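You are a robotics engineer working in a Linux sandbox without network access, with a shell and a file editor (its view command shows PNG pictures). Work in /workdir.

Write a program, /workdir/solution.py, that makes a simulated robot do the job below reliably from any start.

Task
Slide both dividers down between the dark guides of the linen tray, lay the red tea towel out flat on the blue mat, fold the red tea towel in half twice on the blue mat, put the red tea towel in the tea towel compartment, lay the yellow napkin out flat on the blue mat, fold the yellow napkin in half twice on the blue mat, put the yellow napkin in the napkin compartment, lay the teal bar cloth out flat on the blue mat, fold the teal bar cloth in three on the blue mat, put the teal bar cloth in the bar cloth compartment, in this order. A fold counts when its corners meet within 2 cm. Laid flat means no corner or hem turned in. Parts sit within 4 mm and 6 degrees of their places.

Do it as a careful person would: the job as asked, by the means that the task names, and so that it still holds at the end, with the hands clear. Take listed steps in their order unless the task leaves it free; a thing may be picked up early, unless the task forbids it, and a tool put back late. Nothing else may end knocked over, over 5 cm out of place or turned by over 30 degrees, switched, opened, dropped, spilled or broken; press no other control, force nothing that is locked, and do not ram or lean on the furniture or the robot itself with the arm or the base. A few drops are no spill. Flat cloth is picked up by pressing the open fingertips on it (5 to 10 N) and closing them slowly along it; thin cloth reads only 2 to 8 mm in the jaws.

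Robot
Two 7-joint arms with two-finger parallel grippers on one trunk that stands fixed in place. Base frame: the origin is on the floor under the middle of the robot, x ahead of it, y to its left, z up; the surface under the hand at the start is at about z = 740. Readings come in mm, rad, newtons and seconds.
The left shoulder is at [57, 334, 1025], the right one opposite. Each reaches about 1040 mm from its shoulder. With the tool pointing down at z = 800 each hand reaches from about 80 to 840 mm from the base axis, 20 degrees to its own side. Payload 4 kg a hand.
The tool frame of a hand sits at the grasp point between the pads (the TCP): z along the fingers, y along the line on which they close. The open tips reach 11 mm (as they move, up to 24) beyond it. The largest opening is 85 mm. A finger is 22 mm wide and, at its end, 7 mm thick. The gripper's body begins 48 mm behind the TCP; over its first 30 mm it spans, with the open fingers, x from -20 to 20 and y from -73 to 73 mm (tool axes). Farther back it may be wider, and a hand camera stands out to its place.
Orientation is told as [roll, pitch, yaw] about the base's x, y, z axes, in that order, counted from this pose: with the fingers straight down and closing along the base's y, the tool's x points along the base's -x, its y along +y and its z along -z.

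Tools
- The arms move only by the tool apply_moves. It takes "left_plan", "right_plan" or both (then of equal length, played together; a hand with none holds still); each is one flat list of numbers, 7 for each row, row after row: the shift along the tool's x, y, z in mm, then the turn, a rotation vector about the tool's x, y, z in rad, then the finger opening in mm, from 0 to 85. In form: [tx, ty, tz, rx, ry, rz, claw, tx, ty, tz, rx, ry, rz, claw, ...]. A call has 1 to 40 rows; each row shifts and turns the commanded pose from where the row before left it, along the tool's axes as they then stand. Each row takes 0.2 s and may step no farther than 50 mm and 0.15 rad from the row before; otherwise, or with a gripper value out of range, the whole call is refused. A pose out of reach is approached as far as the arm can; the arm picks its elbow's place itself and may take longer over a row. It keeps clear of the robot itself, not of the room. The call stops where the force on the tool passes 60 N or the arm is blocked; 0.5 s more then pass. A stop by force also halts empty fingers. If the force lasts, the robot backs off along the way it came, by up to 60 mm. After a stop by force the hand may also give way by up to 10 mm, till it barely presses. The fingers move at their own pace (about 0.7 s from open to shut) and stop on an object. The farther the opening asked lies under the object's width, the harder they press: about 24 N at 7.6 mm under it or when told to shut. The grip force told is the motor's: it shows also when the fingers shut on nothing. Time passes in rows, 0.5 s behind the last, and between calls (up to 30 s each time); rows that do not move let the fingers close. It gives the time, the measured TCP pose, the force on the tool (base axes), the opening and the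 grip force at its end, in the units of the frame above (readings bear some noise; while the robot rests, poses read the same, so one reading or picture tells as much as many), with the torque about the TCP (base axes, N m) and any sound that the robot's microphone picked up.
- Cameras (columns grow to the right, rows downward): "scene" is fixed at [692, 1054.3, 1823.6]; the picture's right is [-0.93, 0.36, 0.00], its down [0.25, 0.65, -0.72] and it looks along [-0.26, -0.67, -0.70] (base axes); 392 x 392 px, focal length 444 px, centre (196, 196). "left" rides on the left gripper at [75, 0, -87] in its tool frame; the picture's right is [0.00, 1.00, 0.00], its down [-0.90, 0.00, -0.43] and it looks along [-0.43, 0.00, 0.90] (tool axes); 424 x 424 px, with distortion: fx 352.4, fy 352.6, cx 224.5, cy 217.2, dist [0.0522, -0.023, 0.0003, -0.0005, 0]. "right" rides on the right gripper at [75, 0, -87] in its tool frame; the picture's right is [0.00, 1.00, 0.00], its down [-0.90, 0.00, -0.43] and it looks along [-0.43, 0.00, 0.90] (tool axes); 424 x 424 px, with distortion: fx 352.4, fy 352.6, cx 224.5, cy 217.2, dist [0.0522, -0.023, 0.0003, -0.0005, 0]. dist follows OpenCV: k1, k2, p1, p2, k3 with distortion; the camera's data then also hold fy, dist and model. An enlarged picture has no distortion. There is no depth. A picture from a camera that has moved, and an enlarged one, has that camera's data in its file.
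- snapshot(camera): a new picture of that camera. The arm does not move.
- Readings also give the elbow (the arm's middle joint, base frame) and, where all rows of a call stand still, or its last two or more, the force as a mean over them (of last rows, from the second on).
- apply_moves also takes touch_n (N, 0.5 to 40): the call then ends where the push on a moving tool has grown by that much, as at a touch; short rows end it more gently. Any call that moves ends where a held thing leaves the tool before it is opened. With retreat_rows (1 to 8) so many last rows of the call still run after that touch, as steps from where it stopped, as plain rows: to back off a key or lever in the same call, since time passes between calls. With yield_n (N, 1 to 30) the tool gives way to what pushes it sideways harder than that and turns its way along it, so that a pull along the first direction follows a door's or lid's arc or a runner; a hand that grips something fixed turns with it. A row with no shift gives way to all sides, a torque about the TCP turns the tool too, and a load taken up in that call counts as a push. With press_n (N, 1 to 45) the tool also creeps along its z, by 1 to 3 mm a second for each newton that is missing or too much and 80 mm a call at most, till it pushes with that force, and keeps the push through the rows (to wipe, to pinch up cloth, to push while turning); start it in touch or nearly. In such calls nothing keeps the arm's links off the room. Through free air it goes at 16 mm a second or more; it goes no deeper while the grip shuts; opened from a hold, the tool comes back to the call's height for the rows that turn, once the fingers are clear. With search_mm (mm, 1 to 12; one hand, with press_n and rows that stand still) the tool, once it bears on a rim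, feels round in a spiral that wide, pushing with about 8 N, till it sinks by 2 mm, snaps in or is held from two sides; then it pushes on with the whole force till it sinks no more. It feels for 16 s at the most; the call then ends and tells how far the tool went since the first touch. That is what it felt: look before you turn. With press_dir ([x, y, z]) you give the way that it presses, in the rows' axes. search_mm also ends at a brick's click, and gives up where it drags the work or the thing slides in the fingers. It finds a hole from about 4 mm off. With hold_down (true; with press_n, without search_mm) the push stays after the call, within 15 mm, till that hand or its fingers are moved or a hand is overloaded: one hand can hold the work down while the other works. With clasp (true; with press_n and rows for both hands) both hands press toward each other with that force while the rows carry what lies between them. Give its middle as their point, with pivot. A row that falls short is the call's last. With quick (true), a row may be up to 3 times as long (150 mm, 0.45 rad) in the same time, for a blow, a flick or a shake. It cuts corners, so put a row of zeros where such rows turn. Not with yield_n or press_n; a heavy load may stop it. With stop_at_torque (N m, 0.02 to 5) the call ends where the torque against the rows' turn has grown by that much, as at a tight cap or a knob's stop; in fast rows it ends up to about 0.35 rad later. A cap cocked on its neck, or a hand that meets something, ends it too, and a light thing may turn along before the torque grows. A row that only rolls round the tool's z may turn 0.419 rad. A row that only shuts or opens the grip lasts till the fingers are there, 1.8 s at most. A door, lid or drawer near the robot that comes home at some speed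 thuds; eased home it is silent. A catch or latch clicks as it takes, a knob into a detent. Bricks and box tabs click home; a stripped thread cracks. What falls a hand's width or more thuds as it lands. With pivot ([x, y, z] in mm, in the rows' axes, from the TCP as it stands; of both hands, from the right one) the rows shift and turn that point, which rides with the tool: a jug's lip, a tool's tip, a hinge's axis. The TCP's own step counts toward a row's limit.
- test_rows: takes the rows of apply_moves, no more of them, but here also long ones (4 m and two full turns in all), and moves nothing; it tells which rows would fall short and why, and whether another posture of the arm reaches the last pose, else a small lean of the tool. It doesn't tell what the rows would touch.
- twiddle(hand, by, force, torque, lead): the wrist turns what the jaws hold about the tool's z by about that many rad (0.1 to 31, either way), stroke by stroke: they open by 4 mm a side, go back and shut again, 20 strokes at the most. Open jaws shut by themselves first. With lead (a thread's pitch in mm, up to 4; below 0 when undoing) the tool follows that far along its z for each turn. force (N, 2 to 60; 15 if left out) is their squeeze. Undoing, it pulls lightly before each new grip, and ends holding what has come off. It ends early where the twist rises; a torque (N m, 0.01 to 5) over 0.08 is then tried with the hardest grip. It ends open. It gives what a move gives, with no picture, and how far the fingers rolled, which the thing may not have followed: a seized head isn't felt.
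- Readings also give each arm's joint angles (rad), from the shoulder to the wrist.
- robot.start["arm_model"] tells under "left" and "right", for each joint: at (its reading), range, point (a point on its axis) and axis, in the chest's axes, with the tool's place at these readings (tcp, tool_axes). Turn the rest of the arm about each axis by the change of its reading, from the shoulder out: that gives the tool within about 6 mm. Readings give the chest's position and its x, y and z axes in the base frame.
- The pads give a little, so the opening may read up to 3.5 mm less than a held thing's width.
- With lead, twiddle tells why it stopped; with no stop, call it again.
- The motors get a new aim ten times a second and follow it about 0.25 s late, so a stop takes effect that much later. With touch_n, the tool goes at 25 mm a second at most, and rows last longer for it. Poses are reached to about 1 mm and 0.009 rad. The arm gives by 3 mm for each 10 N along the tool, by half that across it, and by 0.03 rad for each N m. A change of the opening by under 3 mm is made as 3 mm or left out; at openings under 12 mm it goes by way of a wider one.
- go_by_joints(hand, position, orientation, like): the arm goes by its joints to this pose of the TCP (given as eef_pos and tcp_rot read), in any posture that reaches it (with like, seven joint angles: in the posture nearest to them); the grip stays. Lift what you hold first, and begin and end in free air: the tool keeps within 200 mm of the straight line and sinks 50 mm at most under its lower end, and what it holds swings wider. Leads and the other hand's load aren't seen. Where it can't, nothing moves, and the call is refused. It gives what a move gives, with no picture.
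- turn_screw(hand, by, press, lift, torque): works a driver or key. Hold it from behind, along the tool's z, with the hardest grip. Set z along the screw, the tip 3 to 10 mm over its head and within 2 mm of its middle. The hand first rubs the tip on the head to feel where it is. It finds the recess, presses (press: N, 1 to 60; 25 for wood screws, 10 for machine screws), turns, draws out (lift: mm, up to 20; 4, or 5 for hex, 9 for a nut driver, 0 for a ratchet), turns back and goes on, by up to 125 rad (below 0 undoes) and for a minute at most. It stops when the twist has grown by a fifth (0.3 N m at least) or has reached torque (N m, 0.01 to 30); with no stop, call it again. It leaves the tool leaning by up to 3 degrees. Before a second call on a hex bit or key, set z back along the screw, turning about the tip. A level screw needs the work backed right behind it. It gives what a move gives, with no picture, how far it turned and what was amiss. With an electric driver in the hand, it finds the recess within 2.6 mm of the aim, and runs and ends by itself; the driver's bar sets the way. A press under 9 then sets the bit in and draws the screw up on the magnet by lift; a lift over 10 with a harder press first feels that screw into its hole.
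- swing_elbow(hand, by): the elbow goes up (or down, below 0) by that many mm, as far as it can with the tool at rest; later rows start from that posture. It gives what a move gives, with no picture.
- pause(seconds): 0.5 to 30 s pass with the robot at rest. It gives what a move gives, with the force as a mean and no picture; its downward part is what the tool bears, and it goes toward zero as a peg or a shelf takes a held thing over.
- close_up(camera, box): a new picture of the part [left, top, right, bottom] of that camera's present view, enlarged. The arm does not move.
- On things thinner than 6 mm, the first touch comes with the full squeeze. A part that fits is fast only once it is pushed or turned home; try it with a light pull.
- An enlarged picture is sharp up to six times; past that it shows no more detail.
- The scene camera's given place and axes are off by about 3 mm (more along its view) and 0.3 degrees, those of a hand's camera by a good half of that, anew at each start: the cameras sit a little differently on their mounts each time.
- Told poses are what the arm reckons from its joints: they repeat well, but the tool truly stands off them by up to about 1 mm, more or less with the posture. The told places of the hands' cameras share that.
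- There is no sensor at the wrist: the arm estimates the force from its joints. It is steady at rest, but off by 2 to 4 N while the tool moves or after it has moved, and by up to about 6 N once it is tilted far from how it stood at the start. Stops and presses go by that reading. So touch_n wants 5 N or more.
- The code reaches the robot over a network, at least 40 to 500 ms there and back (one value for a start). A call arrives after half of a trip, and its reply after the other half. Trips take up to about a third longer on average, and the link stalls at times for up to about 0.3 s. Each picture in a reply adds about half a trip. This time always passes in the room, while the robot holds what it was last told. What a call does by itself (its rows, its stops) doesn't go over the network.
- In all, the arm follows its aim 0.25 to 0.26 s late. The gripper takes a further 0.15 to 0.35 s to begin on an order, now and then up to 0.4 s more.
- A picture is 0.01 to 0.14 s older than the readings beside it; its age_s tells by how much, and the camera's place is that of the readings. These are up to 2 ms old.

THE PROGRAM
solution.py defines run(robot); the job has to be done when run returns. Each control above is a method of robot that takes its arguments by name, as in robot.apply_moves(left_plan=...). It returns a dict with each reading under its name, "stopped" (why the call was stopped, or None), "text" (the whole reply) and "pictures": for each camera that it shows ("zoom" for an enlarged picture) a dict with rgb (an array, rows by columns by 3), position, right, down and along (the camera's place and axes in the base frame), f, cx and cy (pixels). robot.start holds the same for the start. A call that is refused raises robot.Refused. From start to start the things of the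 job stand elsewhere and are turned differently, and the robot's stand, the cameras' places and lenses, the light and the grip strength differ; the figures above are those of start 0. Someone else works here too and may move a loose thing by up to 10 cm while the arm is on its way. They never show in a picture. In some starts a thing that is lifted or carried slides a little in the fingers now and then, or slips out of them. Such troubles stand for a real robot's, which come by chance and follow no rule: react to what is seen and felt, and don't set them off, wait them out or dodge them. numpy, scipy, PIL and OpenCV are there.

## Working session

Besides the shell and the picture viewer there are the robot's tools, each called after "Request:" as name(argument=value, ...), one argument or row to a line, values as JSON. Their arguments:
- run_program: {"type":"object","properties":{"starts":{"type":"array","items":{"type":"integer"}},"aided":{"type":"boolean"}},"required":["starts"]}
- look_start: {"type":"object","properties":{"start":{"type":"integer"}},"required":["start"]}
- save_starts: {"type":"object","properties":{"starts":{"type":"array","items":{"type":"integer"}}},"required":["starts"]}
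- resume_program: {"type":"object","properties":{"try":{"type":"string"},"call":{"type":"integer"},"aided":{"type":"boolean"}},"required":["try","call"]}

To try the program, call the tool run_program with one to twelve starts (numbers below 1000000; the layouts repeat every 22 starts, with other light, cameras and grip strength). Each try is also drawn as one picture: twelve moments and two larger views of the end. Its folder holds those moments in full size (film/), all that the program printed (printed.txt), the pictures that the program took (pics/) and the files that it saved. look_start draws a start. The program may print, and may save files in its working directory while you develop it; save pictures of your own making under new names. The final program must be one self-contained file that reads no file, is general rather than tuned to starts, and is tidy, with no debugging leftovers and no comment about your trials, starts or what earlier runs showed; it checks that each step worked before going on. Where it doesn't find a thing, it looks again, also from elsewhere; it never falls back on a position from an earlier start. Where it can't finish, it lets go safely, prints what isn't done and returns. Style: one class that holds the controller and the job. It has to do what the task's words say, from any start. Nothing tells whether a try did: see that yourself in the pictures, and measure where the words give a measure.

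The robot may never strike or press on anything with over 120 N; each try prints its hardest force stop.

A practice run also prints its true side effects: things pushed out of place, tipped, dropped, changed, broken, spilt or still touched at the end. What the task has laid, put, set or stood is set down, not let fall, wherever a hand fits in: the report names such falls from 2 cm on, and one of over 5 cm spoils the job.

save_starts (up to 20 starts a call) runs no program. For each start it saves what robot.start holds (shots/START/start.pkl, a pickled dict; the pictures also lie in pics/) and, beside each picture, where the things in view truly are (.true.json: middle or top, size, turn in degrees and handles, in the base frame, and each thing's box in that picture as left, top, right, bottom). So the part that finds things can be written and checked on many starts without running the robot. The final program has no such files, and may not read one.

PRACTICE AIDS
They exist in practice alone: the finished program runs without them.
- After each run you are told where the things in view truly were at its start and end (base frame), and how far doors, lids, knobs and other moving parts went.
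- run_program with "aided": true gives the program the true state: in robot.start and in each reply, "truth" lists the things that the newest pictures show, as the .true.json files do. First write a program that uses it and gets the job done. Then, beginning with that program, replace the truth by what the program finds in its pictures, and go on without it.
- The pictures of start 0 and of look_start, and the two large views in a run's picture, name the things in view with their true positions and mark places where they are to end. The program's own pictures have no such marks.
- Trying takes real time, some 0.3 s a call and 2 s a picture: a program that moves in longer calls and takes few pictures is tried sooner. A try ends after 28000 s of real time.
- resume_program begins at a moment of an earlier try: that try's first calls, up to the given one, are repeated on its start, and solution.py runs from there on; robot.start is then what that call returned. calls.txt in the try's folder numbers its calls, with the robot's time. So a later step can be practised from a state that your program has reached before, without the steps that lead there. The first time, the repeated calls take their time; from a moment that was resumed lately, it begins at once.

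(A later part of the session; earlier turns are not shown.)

```bash
cd /workdir; ls; ls dev; wc -l dev/p*.py dev/job.py; cat solution.py; cat dev/build.sh
```

```text
dev
pics
runs
shots
solution.py
start0
__pycache__
air.py
air_res.sh
base.py
build.sh
corners.py
dbg.py
fake.py
fit_true.py
job.py
job_v1.py
old_p5.txt
p1_head.py
p1_old.txt
p2_core.py
p2_old.txt
p3_061.txt
p3_062.txt
p3_tray.py
p4_055.txt
p4_056.txt
p4_060.txt
p4_061.txt
p4_062.txt
p4_cloth.py
p4_old.txt
p5_056.txt
p5_060.txt
p5_061.txt
p5_062.txt
p5_fold.py
p6_062.txt
p6_flow.py
peeks.py
rep.sh
res.sh
rows.py
scenes0.png
scenes1.png
sheet.py
show.py
stages.py
sum.sh
t1.py
t2.py
t3.py
t4.py
t5.py
t6.py
t7.py
t8.py
teal.py
v.png
v2.png
variant.txt
views.py
vis.py
   392 dev/p1_head.py
   280 dev/p2_core.py
   294 dev/p3_tray.py
   412 dev/p4_cloth.py
   185 dev/p5_fold.py
   104 dev/p6_flow.py
    13 dev/peeks.py
  1667 dev/job.py
  3347 total
import sys; sys.path.insert(0, '/workdir/dev')
from dbg import *
def run(robot):
    n = start_number(); c = Debug(robot); flow_hooks(c, 600, peeks=('at tip', 'down', 'hung', 'laid', 'in', 'end'))
    c.variant = dict(opening=(42, 62)[n // 2 % 2])
    def go():
        c.set_up()
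        for slot in SLOTS: c.fit_divider(slot)
        save_state(c)
        try:
            for k in range(2): c.do_cloth(['red', 'yellow'][(n + k) % 2])
        except TimeUp: c.log('RES time up')
    guarded(c, go)
#!/bin/bash
cd /workdir/dev && cat p[0-9]_*.py > job.py && python3 -c "import job"
```

```bash
cd /workdir; cat dev/p1_head.py dev/p2_core.py
```

```text
"""Fit the dividers into the linen tray, then spread, fold and put away three cloths.

Lengths are in mm and angles in rad, in the base frame.  A pose is the vector
[x, y, z, yaw, lean_x, lean_y]: the place of the shut fingertips, the turn about the vertical
(not wrapped, as the wrist cannot pass its stop) and the way in which the wrist leans over.
"""
import itertools

import cv2
import numpy as np
from scipy import ndimage, optimize
from scipy.spatial.transform import Rotation

HANDS = ("left", "right")
SIDE = {"left": 1, "right": -1}
OTHER = {"left": "right", "right": "left"}
SHOULDER = {"left": np.array([58., 334., 1025.]), "right": np.array([58., -334., 1025.])}
UPPER_ARM, FOREARM, HAND = 421.0, 314.0, 334.0
REACH = (270.0, 715.0)      # shoulder to wrist, with a margin
TIP = 24.5                  # shut fingertips beyond the TCP
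CAMERA = np.array([75., 0., -87. - TIP])    # from the fingertips, along the tool's axes
DOWN = np.diag([-1., 1., -1.])
AHEAD, LEFTWARD = np.eye(2)
OUTWARD = 1.5 * np.pi       # yaw (times SIDE) with the camera on the hand's own side
# Balls that cover a hand: x, y, z from the fingertips along the tool's axes, and the radius.
HAND_BALLS = np.array([[0, 24, -10, 14], [0, -24, -10, 14], [0, 36, -50, 20], [0, -36, -50, 20], [0, 40, -85, 28],
                       [0, -40, -85, 28], [0, 0, -120, 55], [62, 0, -130, 35], [40, 20, -190, 38], [40, -20, -190, 38],
                       [0, 0, -190, 52], [0, 0, -255, 50], [0, 0, -HAND, 55]], float)
# Places on the fingers, opened by 38 mm, that must pass a hanging corner freely.
JAWS = np.array([(x, way * y, z) for way in (1, -1) for x in (-11, 3) for y, z in ((19, 0), (26, 0), (19, -18), (19, -36), (36, -50))], float)
ARM_RADII = np.r_[HAND_BALLS[:, 3], [55.] * 4]

MAT_SIZE = np.array([360., 480.])
MAT_TINT = np.array([-0.27, 0.245])
TRAY = np.array([493., 296., 48.])
INSIDE = np.array([477., 280.])
DIVIDER = np.array([277., 6., 40.])
SLOTS = (60.5, -120.5)      # along the tray, from its middle
CLOTHS = {
    "red": dict(name="red tea towel", size=(412., 273.), thickness=2., leaves=4, compartment=(63.5, 238.5)),
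    "yellow": dict(name="yellow napkin", size=(275., 275.), thickness=2., leaves=4, compartment=(-117.5, 57.5)),
    "teal": dict(name="teal bar cloth", size=(247., 247.), thickness=5., leaves=3, compartment=(-238.5, -123.5)),
}


class Stuck(Exception):
    """A step could not be done."""


# ---------------------------------------------------------------------- geometry

def unit(v):
    v = np.asarray(v, float)
    return v / max(np.linalg.norm(v), 1e-9)


def cross(a, b):
    return a[..., 0] * b[..., 1] - a[..., 1] * b[..., 0]


def normal(v):
    return np.array([-v[1], v[0]])


def heading(angle):
    return np.array([np.cos(angle), np.sin(angle)])


def bearing(v):
    return np.arctan2(v[1], v[0])


def wrapped(angle, period=2 * np.pi):
    return (angle + period / 2) % period - period / 2


def depth_in(polygon, point):
    """How far a point lies inside a polygon; below zero outside it."""
    return cv2.pointPolygonTest(polygon.astype(np.float32), tuple(map(float, point)), True)


def pose_at(xy, z, yaw, lean=(0., 0.)):
    return np.array([xy[0], xy[1], z, yaw, lean[0], lean[1]], float)


def spun(vectors, angle):
    """Vectors turned about the vertical."""
    return Rotation.from_rotvec([0, 0, angle]).apply(vectors)


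def tilted(pose, angle):
    """A pose turned about the y axis through its fingertips, with its top forward."""
    turn = Rotation.from_rotvec([0, angle, 0]) * Rotation.from_rotvec([-pose[5], pose[4], 0])
    up, (_, _, z, w) = turn.apply([0, 0, 1]), turn.as_quat()
    return pose_at(pose, pose[2], pose[3] + 2 * np.arctan(z / w), unit(up[:2]) * np.arccos(min(up[2], 1)))


def at_height(pose, z):
    return pose_at(pose, z, pose[3], pose[4:])


def shifted(pose, by):
    return pose + np.r_[by, np.zeros(6 - len(by))]


def axes_of(pose):
    c, s = np.cos(pose[3]), np.sin(pose[3])
    return cv2.Rodrigues(np.array([-pose[5], pose[4], 0.]))[0] @ np.array([[-c, -s, 0], [-s, c, 0], [0, 0, -1.]])


def wrist_of(hand, pose):
    """The wrist's place as seen from the shoulder."""
    return pose[:3] - HAND * axes_of(pose)[:, 2] - SHOULDER[hand]


def wrist_room(hand, pose):
    """How far the hand may still turn before the last joint meets its stop."""
    turn = SIDE[hand] * (pose[3] - bearing(wrist_of(hand, pose)))
    return min(turn, 2 * np.pi - turn)


def yaws_across(hand, xy, across):
    """The yaws at which a hand's fingers close along a direction, the one with most room first."""
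    middle = bearing(np.asarray(xy) - SHOULDER[hand][:2]) + SIDE[hand] * np.pi
    best = middle + wrapped(bearing(across) - np.pi / 2 - middle, np.pi)
    return best, best - np.copysign(np.pi, best - middle)


def arm_of(hand, pose):
    """The middles of the balls that cover an arm, and by how many mm the pose overtaxes it."""
    axes = axes_of(pose)
    balls = pose[:3] + HAND_BALLS[:, :3] @ axes.T
    span = np.linalg.norm(balls[-1] - SHOULDER[hand])
    toward = (balls[-1] - SHOULDER[hand]) / span
    along = min((span ** 2 + UPPER_ARM ** 2 - FOREARM ** 2) / (2 * span), UPPER_ARM)
    elbow = SHOULDER[hand] + along * toward + np.sqrt(UPPER_ARM ** 2 - along ** 2) * unit([0, 0, 1] - toward[2] * toward)
    bend = np.arccos(np.clip(unit(balls[-1] - elbow) @ axes[:, 2], -1, 1))
    forearm = balls[-1] + np.outer([0.25, 0.5, 0.75, 1], elbow - balls[-1])
    return np.vstack([balls, forearm]), [REACH[0] - span, span - REACH[1], 200 * (bend - 1.92)]


def gap_between(first, second):
    return (np.linalg.norm(first[:, None] - second, axis=2) - ARM_RADII[:, None] - ARM_RADII).min()


def faults(poses, gap=12.0):
    """By how many mm poses are out of reach, or bring the two arms too close together."""
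    arms = [arm_of(hand, pose) for hand, pose in poses.items()]
    excess = [value for _, strains in arms for value in strains]
    if len(arms) == 2:
        excess.append(gap - gap_between(arms[0][0], arms[1][0]))
    return np.maximum(excess, 0)


def tip_rise(opening):
    """How far the fingertips draw back as they open."""
    return 57 * (1 - np.sqrt(1 - (opening / 114 - 0.1) ** 2))


def eased(poses, rocking=1.0):
    """The poses, leaning as little as frees them of faults, and the cost of it (inf if nothing does).

    `rocking` weighs a lean that lifts one fingertip above the other."""
    def leaning(x):
        return {hand: pose + np.r_[0, 0, 0, 0, a * heading(pose[3]) + b / rocking * normal(heading(pose[3]))]
                for (hand, pose), (a, b) in zip(poses.items(), x.reshape(-1, 2))}

    x = np.zeros(2 * len(poses))
    if faults(poses).max() > 0:
        x = optimize.least_squares(lambda x: np.r_[x, faults(leaning(x)) / 2], x, max_nfev=25, xtol=1e-3, ftol=1e-3).x
    leant = leaning(x)
    room = min(wrist_room(hand, pose) for hand, pose in leant.items())
    if faults(leant).max() > 4 or room < 0.05 or np.abs(x).max() > (0.42 if rocking > 10 else 0.9):
        return leant, np.inf
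    return leant, x @ x + max(0, 0.4 - room)


def eased_way(stations):
    """Ease each (poses, rocking) of a way; gives the poses and the summed cost."""
    way, total = [], 0.0
    for poses, rocking in stations:
        poses, cost = eased(poses, rocking)
        way.append(poses)
        total += cost * (4 if rocking > 10 else 1)
        if total == np.inf:
            break
    return way, total


def best_way(drafts, tries=4):
    """Of drafts (stations, price), the eased way that costs least, and its cost."""
    rough = [price + sum(faults(poses).sum() for poses, _ in stations[::2] + stations[-1:]) / 400 for stations, price in drafts]
    best = None, np.inf
    for index in np.argsort(rough):
        stations, price = drafts[index]
        if tries and price < best[1] - 0.05 and min(wrist_room(h, p) for poses, _ in stations for h, p in poses.items()) > 0:
            way, cost = eased_way(stations)
            best = min(best, (way, cost + price), key=lambda option: option[1])
            tries -= 1
    return best


# ---------------------------------------------------------------------- pictures

def project(pic, points):
    """Pixels of points in the base frame."""
    d = np.asarray(points, float) - pic["position"]
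    depth = np.maximum(d @ pic["along"], 1.0)
    x, y = d @ pic["right"] / depth, d @ pic["down"] / depth
    if "dist" in pic:
        k1, k2, p1, p2, k3 = pic["dist"]
        r2 = np.minimum(x * x + y * y, 1.5)
        gain = 1 + r2 * (k1 + r2 * (k2 + r2 * k3))
        x, y = x * gain + 2 * p1 * x * y + p2 * (r2 + 2 * x * x), y * gain + p1 * (r2 + 2 * y * y) + 2 * p2 * x * y
    return np.stack([pic["cx"] + pic["f"] * x, pic["cy"] + pic.get("fy", pic["f"]) * y], -1)


def sample(pic, xy, z):
    """Tint and brightness at a 2-D array of places on a level, and where these are in view."""
    pixels = project(pic, np.dstack([xy, np.broadcast_to(z, xy.shape[:2])])).astype(np.float32) - 0.5
    seen = cv2.remap(pic["clear"], pixels, None, cv2.INTER_NEAREST) > 0
    return cv2.remap(pic["tint"], pixels, None, cv2.INTER_LINEAR), seen


def grid(middle, half, step=1.0):
    spans = [m + np.arange(-h, h, step) for m, h in zip(middle, np.broadcast_to(half, 2))]
    return np.dstack(np.meshgrid(*spans, indexing="ij"))


def tint_of(rgb):
    """Log red/green and log blue/green, counted from the table's grey, and log brightness."""
    level = np.log(cv2.GaussianBlur(rgb.astype(np.float32), (0, 0), 0.7) + 4)
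    tint = level[..., [0, 2]] - level[..., 1:2]
    lit = tint[level[..., 1] > np.log(35)]
    grey = np.array([0.07, -0.06])
    for spread in (0.13, 0.06, 0.04):
        near = np.concatenate([t[np.abs(t - grey).max(1) < spread] for t in (lit, lit - MAT_TINT)])
        if len(near) > 500:
            grey = np.median(near, 0)
    return np.dstack([tint - grey, level[..., 1]]).astype(np.float32)


def colour_masks(tint, colour):
    """Where a colour may be, and where it surely is."""
    red, blue = tint[..., 0], tint[..., 1]
    if colour == "blue":
        near = np.abs(tint[..., :2] - MAT_TINT).max(-1)
        return near < 0.12, near < 0.05
    if colour == "bamboo":
        maybe = (blue < -0.22) & (red < -0.85 * blue) & (red > -0.33 * blue)
        return maybe, maybe & (blue > -0.7)
    if colour == "teal":
        return (red < -0.2) & (blue < 0.02 - 0.25 * red) & (blue > -0.2), (red < -0.45) & (np.abs(blue) < 0.15)
    if colour == "yellow":
        return (blue < -0.2) & (red > 0.02) & (red < -0.75 * blue), (blue < -0.8) & (red < -0.4 * blue) & (red > 0)
    maybe = (blue > -0.16 - 0.15 * red) & (blue < -0.045 + 0.35 * np.maximum(red - 0.03, 0)) & (red > -0.02)
    return maybe, (red > 0.6) & (blue > -0.25)


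def distance_to(mask):
    return cv2.distanceTransform((~mask).astype(np.uint8), cv2.DIST_L2, 5)


def main_part(mask, votes):
    """The joined part of a mask that holds most of the votes, with its holes filled."""
    labels, count = ndimage.label(mask)
    return ndimage.binary_fill_holes(labels == 1 + np.bincount(labels[votes], minlength=count + 2)[1:].argmax())


def patch_of(pic, colour, places, z):
    """The main patch of a colour on a grid of places (None without one), and the grid's seen part."""
    tint, seen = sample(pic, places, z)
    maybe, sure = colour_masks(tint, colour)
    step = np.linalg.norm(places[1, 0] - places[0, 0])
    kernel = np.ones((3, 3), np.uint8)
    sure &= seen
    maybe &= seen & (distance_to(sure) * step < 24)
    maybe = cv2.morphologyEx(cv2.morphologyEx(maybe.astype(np.uint8), cv2.MORPH_OPEN, kernel), cv2.MORPH_CLOSE, kernel)
    patch = main_part(maybe, sure)
    return (patch if (patch & sure).sum() * step ** 2 > 300 else None), seen


def outline_of(mask, places):
    """A patch's outline, anticlockwise, at steps of 1 mm."""
    contour = max(cv2.findContours(mask.astype(np.uint8), cv2.RETR_EXTERNAL, cv2.CHAIN_APPROX_NONE)[0], key=len)[:, 0]
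    points = ndimage.gaussian_filter1d(places[contour[:, 1], contour[:, 0]], 1.0, axis=0, mode="wrap")
    if cross(points, np.roll(points, -1, 0)).sum() < 0:
        points = points[::-1]
    points = np.vstack([points, points[:1]])
    run = np.r_[0, np.cumsum(np.linalg.norm(np.diff(points, axis=0), axis=1))]
    steps = np.arange(0, run[-1], 1.0)
    return np.c_[np.interp(steps, run, points[:, 0]), np.interp(steps, run, points[:, 1])]


def lifted(pic, xy, z, height):
    """The place at another height on the line of sight to a place."""
    eye = pic["position"]
    return eye[:2] + (xy - eye[:2]) * (eye[2] - height) / (eye[2] - z)


def quad_of(outline):
    """The four corners, anticlockwise, of the straight-sided figure that fits an outline, and the worst misfit."""
    quad = cv2.boxPoints(cv2.minAreaRect(outline.astype(np.float32))).astype(float)
    if cross(quad[1] - quad[0], quad[2] - quad[1]) < 0:
        quad = quad[::-1]
    for _ in range(2):
        sides = np.roll(quad, -1, 0) - quad
        off = np.array([cross(unit(side), outline - start) for start, side in zip(quad, sides)])
        lines = []
        for k in range(4):
            points = outline[np.abs(off).argmin(0) == k]
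            if len(points) < 10:
                return quad, np.inf
            lines.append(cv2.fitLine(points.astype(np.float32), cv2.DIST_L1, 0, 0.01, 0.01).ravel().astype(float))
        quad = np.array([a[2:] + a[:2] * cross(b[2:] - a[2:], b[:2]) / cross(a[:2], b[:2])
                         for a, b in zip(np.roll(lines, 1, 0), lines)])
    return quad, np.abs(off).min(0).max()


def meeting_point(eyes, sights):
    """The place nearest to lines of sight, and by how much the worst of them misses it."""
    across = [np.eye(3) - np.outer(unit(sight), unit(sight)) for sight in sights]
    point = np.linalg.solve(np.sum(across, 0), np.sum([a @ eye for a, eye in zip(across, eyes)], 0))
    return point, max(np.linalg.norm(a @ (point - eye)) for a, eye in zip(across, eyes))


def hems_at(tip, eyes, sights):
    """The directions of a hanging corner's two hems that best fit its edges in the views, and the misfit."""
    turns = np.array(list(itertools.product(np.arange(0, np.pi, 0.08), np.arange(-0.7, 0.71, 0.14), np.arange(-0.7, 0.71, 0.1))))
    hems = Rotation.from_euler("ZXY", turns).as_matrix() @ np.array([[1, -1], [0, 0], [1, 1]]) / np.sqrt(2)
    misfit = 0.05 * (turns[:, 1:] ** 2).sum(1)
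    for eye, sight in zip(eyes, sights):
        right = unit(np.cross(tip - eye, [0, 0, 1]))
        up = np.cross(right, unit(tip - eye))
        edges = np.array([unit(edge) - unit(sight[0]) for edge in sight[1:]])
        misfit += ((np.sort(np.arctan2(right @ hems, up @ hems)) - np.sort(np.arctan2(edges @ right, edges @ up))) ** 2).sum(1)
    return hems[misfit.argmin()].T, misfit.min()


# A box is the vector [x, y, z, yaw, pitch, roll].  A view is a camera's place, a level, and the
# points on that level behind the outline of what the camera sees of bamboo.

def box_axes(box):
    return Rotation.from_euler("ZYX", box[3:]).as_matrix()
< truncated lines 345-402 >
...own = None
        self.obstacles = []
        self.variant = {}
        self.random = np.random.default_rng(0)

    # ------------------------------------------------------------------ moving

    def pose(self, hand):
        axes = Rotation.from_euler("xyz", self.reading[hand + "_tcp_rot"]).as_matrix() @ DOWN
        up = -axes[:, 2]
        pose = pose_at(self.reading[hand + "_eef_pos"], 0, 0, unit(up[:2]) * np.arctan2(np.hypot(*up[:2]), up[2]))
        pose[:3] = self.reading[hand + "_eef_pos"] - TIP * up
        closing = DOWN @ axes_of(pose).T @ axes[:, 1]
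        by_joint = bearing(wrist_of(hand, pose)) + SIDE[hand] * (np.pi - self.reading[hand + "_joint angles"][6])
        pose[3] = by_joint + wrapped(bearing(closing) - np.pi / 2 - by_joint)
        return pose

    def poses(self, hands=HANDS):
        return {hand: self.pose(hand) for hand in hands}

    def force(self, hand):
        return np.array(self.reading.get(hand + "_mean force", self.reading[hand + "_force"]))

    def width(self, hand):
        return self.reading[hand + "_gripper_width"]

    def play(self, path, grips=None, **options):
        """Play a list of poses for one or both hands, one row each.  True if it was played to its end."""
        for first in range(0, len(path), 40):
            plans = {}
            for hand in path[0]:
                rows, last = [], self.pose(hand)
                for number, poses in enumerate(path[first:first + 40], first):
                    axes, then = axes_of(last), axes_of(poses[hand])
                    shift = poses[hand][:3] - TIP * then[:, 2] - last[:3] + TIP * axes[:, 2]
                    if grips is not None:
                        self.grip[hand] = np.broadcast_to(grips, len(path))[number]
                    rows += [*axes.T @ shift, *Rotation.from_matrix(axes.T @ then).as_rotvec(), self.grip[hand]]
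                    last = poses[hand]
                plans[hand + "_plan"] = [float(value) for value in rows]
            self.reading = self.robot.apply_moves(**plans, **options)
            if self.reading["stopped"] or "out of reach" in self.reading["text"]:
                return False
        return True

    def path_through(self, stations, step=44.0):
        """Evenly paced rows from where the hands are, straight from station to station."""
        path = [self.poses(stations[0])]
        for station in stations:
            last = path[-1]
            count = 1
            for hand, pose in station.items():
                change, twist = pose - last[hand], 1 + 0.17 * max(pose[4:] @ pose[4:], last[hand][4:] @ last[hand][4:])
                count = max(count, int(np.ceil(max(np.linalg.norm(change[:3]) / step, twist * np.linalg.norm(change[3:]) / 0.135))))
            path += [{hand: last[hand] + (station[hand] - last[hand]) * (k + 1) / count for hand in station} for k in range(count)]
        return path[1:]

    def move(self, *stations, grip=None, step=44.0, **options):
        return self.play(self.path_through(stations, step), grip, **options)

    def nudge(self, hands, by, **options):
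        return self.move({hand: shifted(self.pose(hand), by) for hand in hands}, **options)

    def set_fingers(self, hands, *openings, **options):
        self.play([self.poses(hands)] * len(openings), openings, **options)

    def rest_pose(self, hand):
        return pose_at((400, SIDE[hand] * 400 + SIDE[hand] * max(0, SIDE[hand] * self.mat[1])), self.level + 300, SIDE[hand] * OUTWARD)

    def route(self, goals):
        """Rows to the goals, clear of the table's things and of each other; a hand with no goal makes way."""
        safe = self.level + 95
        now = self.poses()
        rest = {hand: self.rest_pose(hand) for hand in HANDS}
        raised = {hand: at_height(pose, max(pose[2], safe)) for hand, pose in now.items()}

        def parted(poses):
            apart = 30 * unit(poses["left"][:2] - poses["right"][:2]) + [0, 110]
            return {hand: shifted(pose, SIDE[hand] * apart) for hand, pose in poses.items()}

        options = []
        for end in [dict(raised, **goals), dict(rest, **goals)] if len(goals) == 1 else [goals]:
            over = {hand: at_height(pose, max(pose[2], safe)) for hand, pose in end.items()}
            for detour in ([], [parted(raised)], [parted(over)], [parted(raised), parted(over)], [parted(raised), rest, parted(over)]):
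                stations = [raised] + detour + [over, end]
                kept = [s for s, last in zip(stations, [now] + stations) if max(np.abs(s[h] - last[h]).max() for h in HANDS) > 0.01]
                path = self.path_through(kept or [now])
                excess = np.array([faults(poses, 45) for poses in path])
                risk = (excess[:, -1] ** 2).sum() / 150 + np.maximum(excess[:, :-1] - 15, 0).sum() / 30
                options.append((risk + len(path), path))
                if risk < 1:
                    break
        return min(options, key=lambda option: option[0])[1]

    def travel(self, goals, grip=None):
        """Take the hands to their goals, by way of their rest poses if need be.  True once they are there."""
        if grip is not None:
            self.grip.update(dict.fromkeys(goals, grip))
        for again in (False, True):
            if again:
                self.nudge(HANDS, [0, 0, 20])
                for hand in HANDS:
                    self.move({hand: shifted(self.pose(hand), [0, SIDE[hand] * 120])})
                self.move({hand: self.rest_pose(hand) for hand in HANDS})
            path = self.route(goals)
            if not self.play(path) and not self.reading["stopped"]:
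                self.move(path[-1])
            if all(np.linalg.norm(self.pose(hand)[:3] - goal[:3]) < 5 for hand, goal in goals.items()):
                return True
        return False

    def take_posture(self, hand):
        """Bring an arm to its own side, elbow up, with the wrist well clear of its stops."""
        pose = self.rest_pose(hand)
        self.reading = self.robot.go_by_joints(hand=hand, position=(pose[:3] + [0, 0, TIP]).tolist(),
                                               orientation=[0., 0., wrapped(pose[3])], like=[-0.2, 0.2, 0., 1.55, 0., 1.4, -1.57])

    # ------------------------------------------------------------------ seeing

    def develop(self, pic, camera):
        """A picture with its tints, its part that no finger hides, and its camera's true place."""
        pic = dict(pic, camera=camera, tint=tint_of(pic["rgb"]), clear=np.ones(pic["rgb"].shape[:2], np.uint8))
        pic["clear"][[0, -1]] = pic["clear"][:, [0, -1]] = 0
        if camera in HANDS:
            pose = self.pose(camera)
            for way in (1, -1):
                pad = self.width(camera) / 2 - 2
                finger = [(x, way * y, z) for x in (-14, 14) for y, z in ((pad, 0), (pad + 16, 0), (pad, -45), (pad + 45, -50))]
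                pixels = project(pic, pose[:3] + np.array(finger) @ axes_of(pose).T)
                cv2.fillConvexPoly(pic["clear"], cv2.convexHull(np.round(pixels).astype(np.int32)), 0)
            pic = self.remounted(pic, self.mount[camera])
        return pic

    @staticmethod
    def remounted(pic, error):
        axes = np.array([pic["right"], pic["down"], pic["along"]]).T
        right, down, along = (axes @ Rotation.from_rotvec(error[3:] / 1000).as_matrix()).T
        return dict(pic, position=pic["position"] + axes @ error[:3], right=right, down=down, along=along)

    def picture(self, camera):
        return self.develop(self.robot.snapshot(camera=camera)["pictures"][camera], camera)

    def view_poses(self, hands, middle, apart=130.0, height=330.0):
        """Poses high over a place, from which each camera looks in from its hand's own side."""
        return eased({hand: pose_at(middle + [0, SIDE[hand] * apart], self.level + height, SIDE[hand] * OUTWARD) for hand in hands})[0]

    def mat_rim(self, pic, reach):
        """Points of the mat's rim in a picture, as lines of sight in the camera's axes, and their sides."""
        sights, sides = [], []
        across = np.arange(-reach, reach + 0.1, 0.25)
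        for side in range(4):
            out = heading(self.mat_turn + side * np.pi / 2)
            depth, length = MAT_SIZE[side % 2] / 2, MAT_SIZE[1 - side % 2] / 2
            feet = self.mat + depth * out + np.arange(10 - length, length - 9, 8)[:, None] * normal(out)
            tint, seen = sample(pic, feet[:, None] + across[:, None] * out, self.level)
            blue = tint[..., :2] @ MAT_TINT / (MAT_TINT @ MAT_TINT)
            odd = np.abs(cross(tint[..., :2], unit(MAT_TINT))).max(1)
            inner, outer = blue[:, :8].mean(1), blue[:, -8:].mean(1)
            good = seen.all(1) & (np.abs(inner - 1) < 0.2) & (np.abs(outer) < 0.2) & (odd < 0.08)
            share = (blue > (inner * 0.55 + outer * 0.45)[:, None]).mean(1)
            rim = feet[good] + (2 * share[good, None] - 1) * reach * out
            rays = np.c_[rim, np.full(len(rim), self.level)] - pic["position"]
            sights.append(rays @ np.array([pic["right"], pic["down"], pic["along"]]).T)
            sides += [side] * len(rim)
        return np.vstack(sights), np.array(sides, int)

    def fit_mat(self, pics):
        """Fit the mat's place, and how each hand's camera sits on its mount, to the mat's rim."""
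        for reach in (14, 5):
            rims = [self.mat_rim(self.remounted(pic, self.mount[pic["camera"]]), reach) for pic in pics]

            def misfit(x):
                errors = [x[3:4] / 3, x[4:] / np.tile([0.5] * 3 + [0.8] * 3, 2)]
                for pic, (sights, sides) in zip(pics, rims):
                    cam = self.remounted(pic, x[4:].reshape(2, 6)[HANDS.index(pic["camera"])])
                    rays = sights @ np.array([cam["right"], cam["down"], cam["along"]])
                    out = heading(x[2] / 1000 + sides * np.pi / 2).T
                    from_outside = out @ (cam["position"][:2] - x[:2]) > MAT_SIZE[sides % 2] / 2
                    drop = self.level - 2 * from_outside - cam["position"][2]
                    points = cam["position"][:2] + rays[:, :2] * (drop / rays[:, 2])[:, None]
                    blur = x[3] * drop / 400
                    errors.append((((points - x[:2]) * out).sum(1) - MAT_SIZE[sides % 2] / 2 - blur) / 1.5)
                return np.concatenate(errors)

            if len(set(np.concatenate([sides for _, sides in rims]))) < 3:
                return False
            guess = np.r_[self.mat, self.mat_turn * 1000, 0, self.mount["left"], self.mount["right"]]
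            x = optimize.least_squares(misfit, guess, loss="soft_l1").x
            self.mat, self.mat_turn = x[:2], x[2] / 1000
            self.mount = dict(zip(HANDS, x[4:].reshape(2, 6)))
        return True

    def feel_level(self):
        """Learn the mat's height by setting both hands' fingertips on it."""
        poses = {hand: pose_at(self.mat + [0, SIDE[hand] * 90], self.level + 25, SIDE[hand] * OUTWARD) for hand in HANDS}
        self.travel(poses, 20)
        self.set_fingers(HANDS, *[20] * 14, press_n=8)
        pressed = [self.pose(hand)[2] for hand in HANDS if self.force(hand)[2] > 5]
        if pressed:
            self.level = min(pressed) + 0.5

    def find_mat(self):
        """Find the mat, and use its rim to learn how the hands' cameras really sit."""
        places = grid((500, 0), (400, 800), 2.0)
        pics = [self.picture(camera) for camera in ("scene",) + HANDS]
        for _ in range(4):
            patches = [patch_of(pic, "blue", places, self.level)[0] for pic in pics]
            blue = np.any([np.zeros(places.shape[:2], bool)] + [p for p in patches if p is not None], 0)
            if blue.any():
                middle, size, turn = cv2.minAreaRect(places[blue].astype(np.float32))
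                self.mat, self.mat_turn = np.array(middle), wrapped(np.radians(turn), np.pi / 2)
                if np.abs(np.sort(size) - MAT_SIZE).max() < 25:
                    break
            self.travel(self.view_poses(HANDS, self.mat))
            pics = [self.picture(hand) for hand in HANDS]
        else:
            raise Stuck("the blue mat is not to be seen")
        self.feel_level()
        pics = []
        for x, y, height, yaw in ((130, 215, 105, 1.5), (40, 130, 285, 1.0), (-110, 225, 105, 0.5), (-40, 170, 285, 1.5)):
            poses = {hand: pose_at(self.mat + [x, SIDE[hand] * y], self.level + height, SIDE[hand] * yaw * np.pi) for hand in HANDS}
            self.travel(eased(poses)[0], 85)
            pics += [self.picture(hand) for hand in HANDS]
        if not self.fit_mat(pics):
            raise Stuck("the rim of the blue mat is not to be seen")

    def on_mat(self, points, margin=0.0):
        along = heading(self.mat_turn)
        return (np.abs((points - self.mat) @ np.c_[along, normal(along)]) < MAT_SIZE / 2 + margin).all(-1)

    def shape_in(self, pics, colour, middle):
        """A cloth's outline where all the pictures agree on it, or None."""
        places = grid(middle, 300)
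        views = [(pic, *patch_of(pic, colour, places, self.level + 2)) for pic in pics]
        views = [view for view in views if view[1] is not None]
        if not views:
            return None
        seen = np.any([seen for _, _, seen in views], 0)
        mask = seen & np.all([patch | ~ndimage.binary_erosion(seen, iterations=3) for _, patch, seen in views], 0)
        mask &= np.any([patch for _, patch, _ in views], 0)
        if mask.sum() < 1000:
            return None
        mask = main_part(mask, mask)
        seen[[0, -1]] = seen[:, [0, -1]] = False
        return dict(outline=outline_of(mask, places), area=mask.sum(), middle=places[mask].mean(0),
                    whole=not (mask & ndimage.binary_dilation(~seen, iterations=4)).any())

    def sightings(self, spotted):
        """Rough places of a thing: by the scene camera, then by looking the table over."""
        places = grid((560, self.mat[1]), (360, 680), 3.0)
        for spot in [None] + list(itertools.product((620, 380), (-60, 330, -400, 120, 560))):
            camera = "scene" if spot is None else HANDS[int(self.mat[1] + spot[1] < 0)]
            if spot is not None:
                self.travel(self.view_poses([camera], np.array([spot[0], self.mat[1] + spot[1]]), 40), 85)
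            mask = spotted(self.picture(camera), places)
            if mask is not None:
                yield places[mask].mean(0)

    def look_at_mat(self, colour):
        """The shape of a cloth that lies on the mat, from both hands' cameras; None if it is not there."""
        middle = self.mat
        for _ in range(2):
            self.travel(self.view_poses(HANDS, middle), 85)
            shape = self.shape_in([self.picture(hand) for hand in HANDS], colour, middle)
            if shape is None or not self.on_mat(shape["middle"]):
                return None
            if shape["whole"]:
                break
            middle = shape["middle"]
        return shape
```

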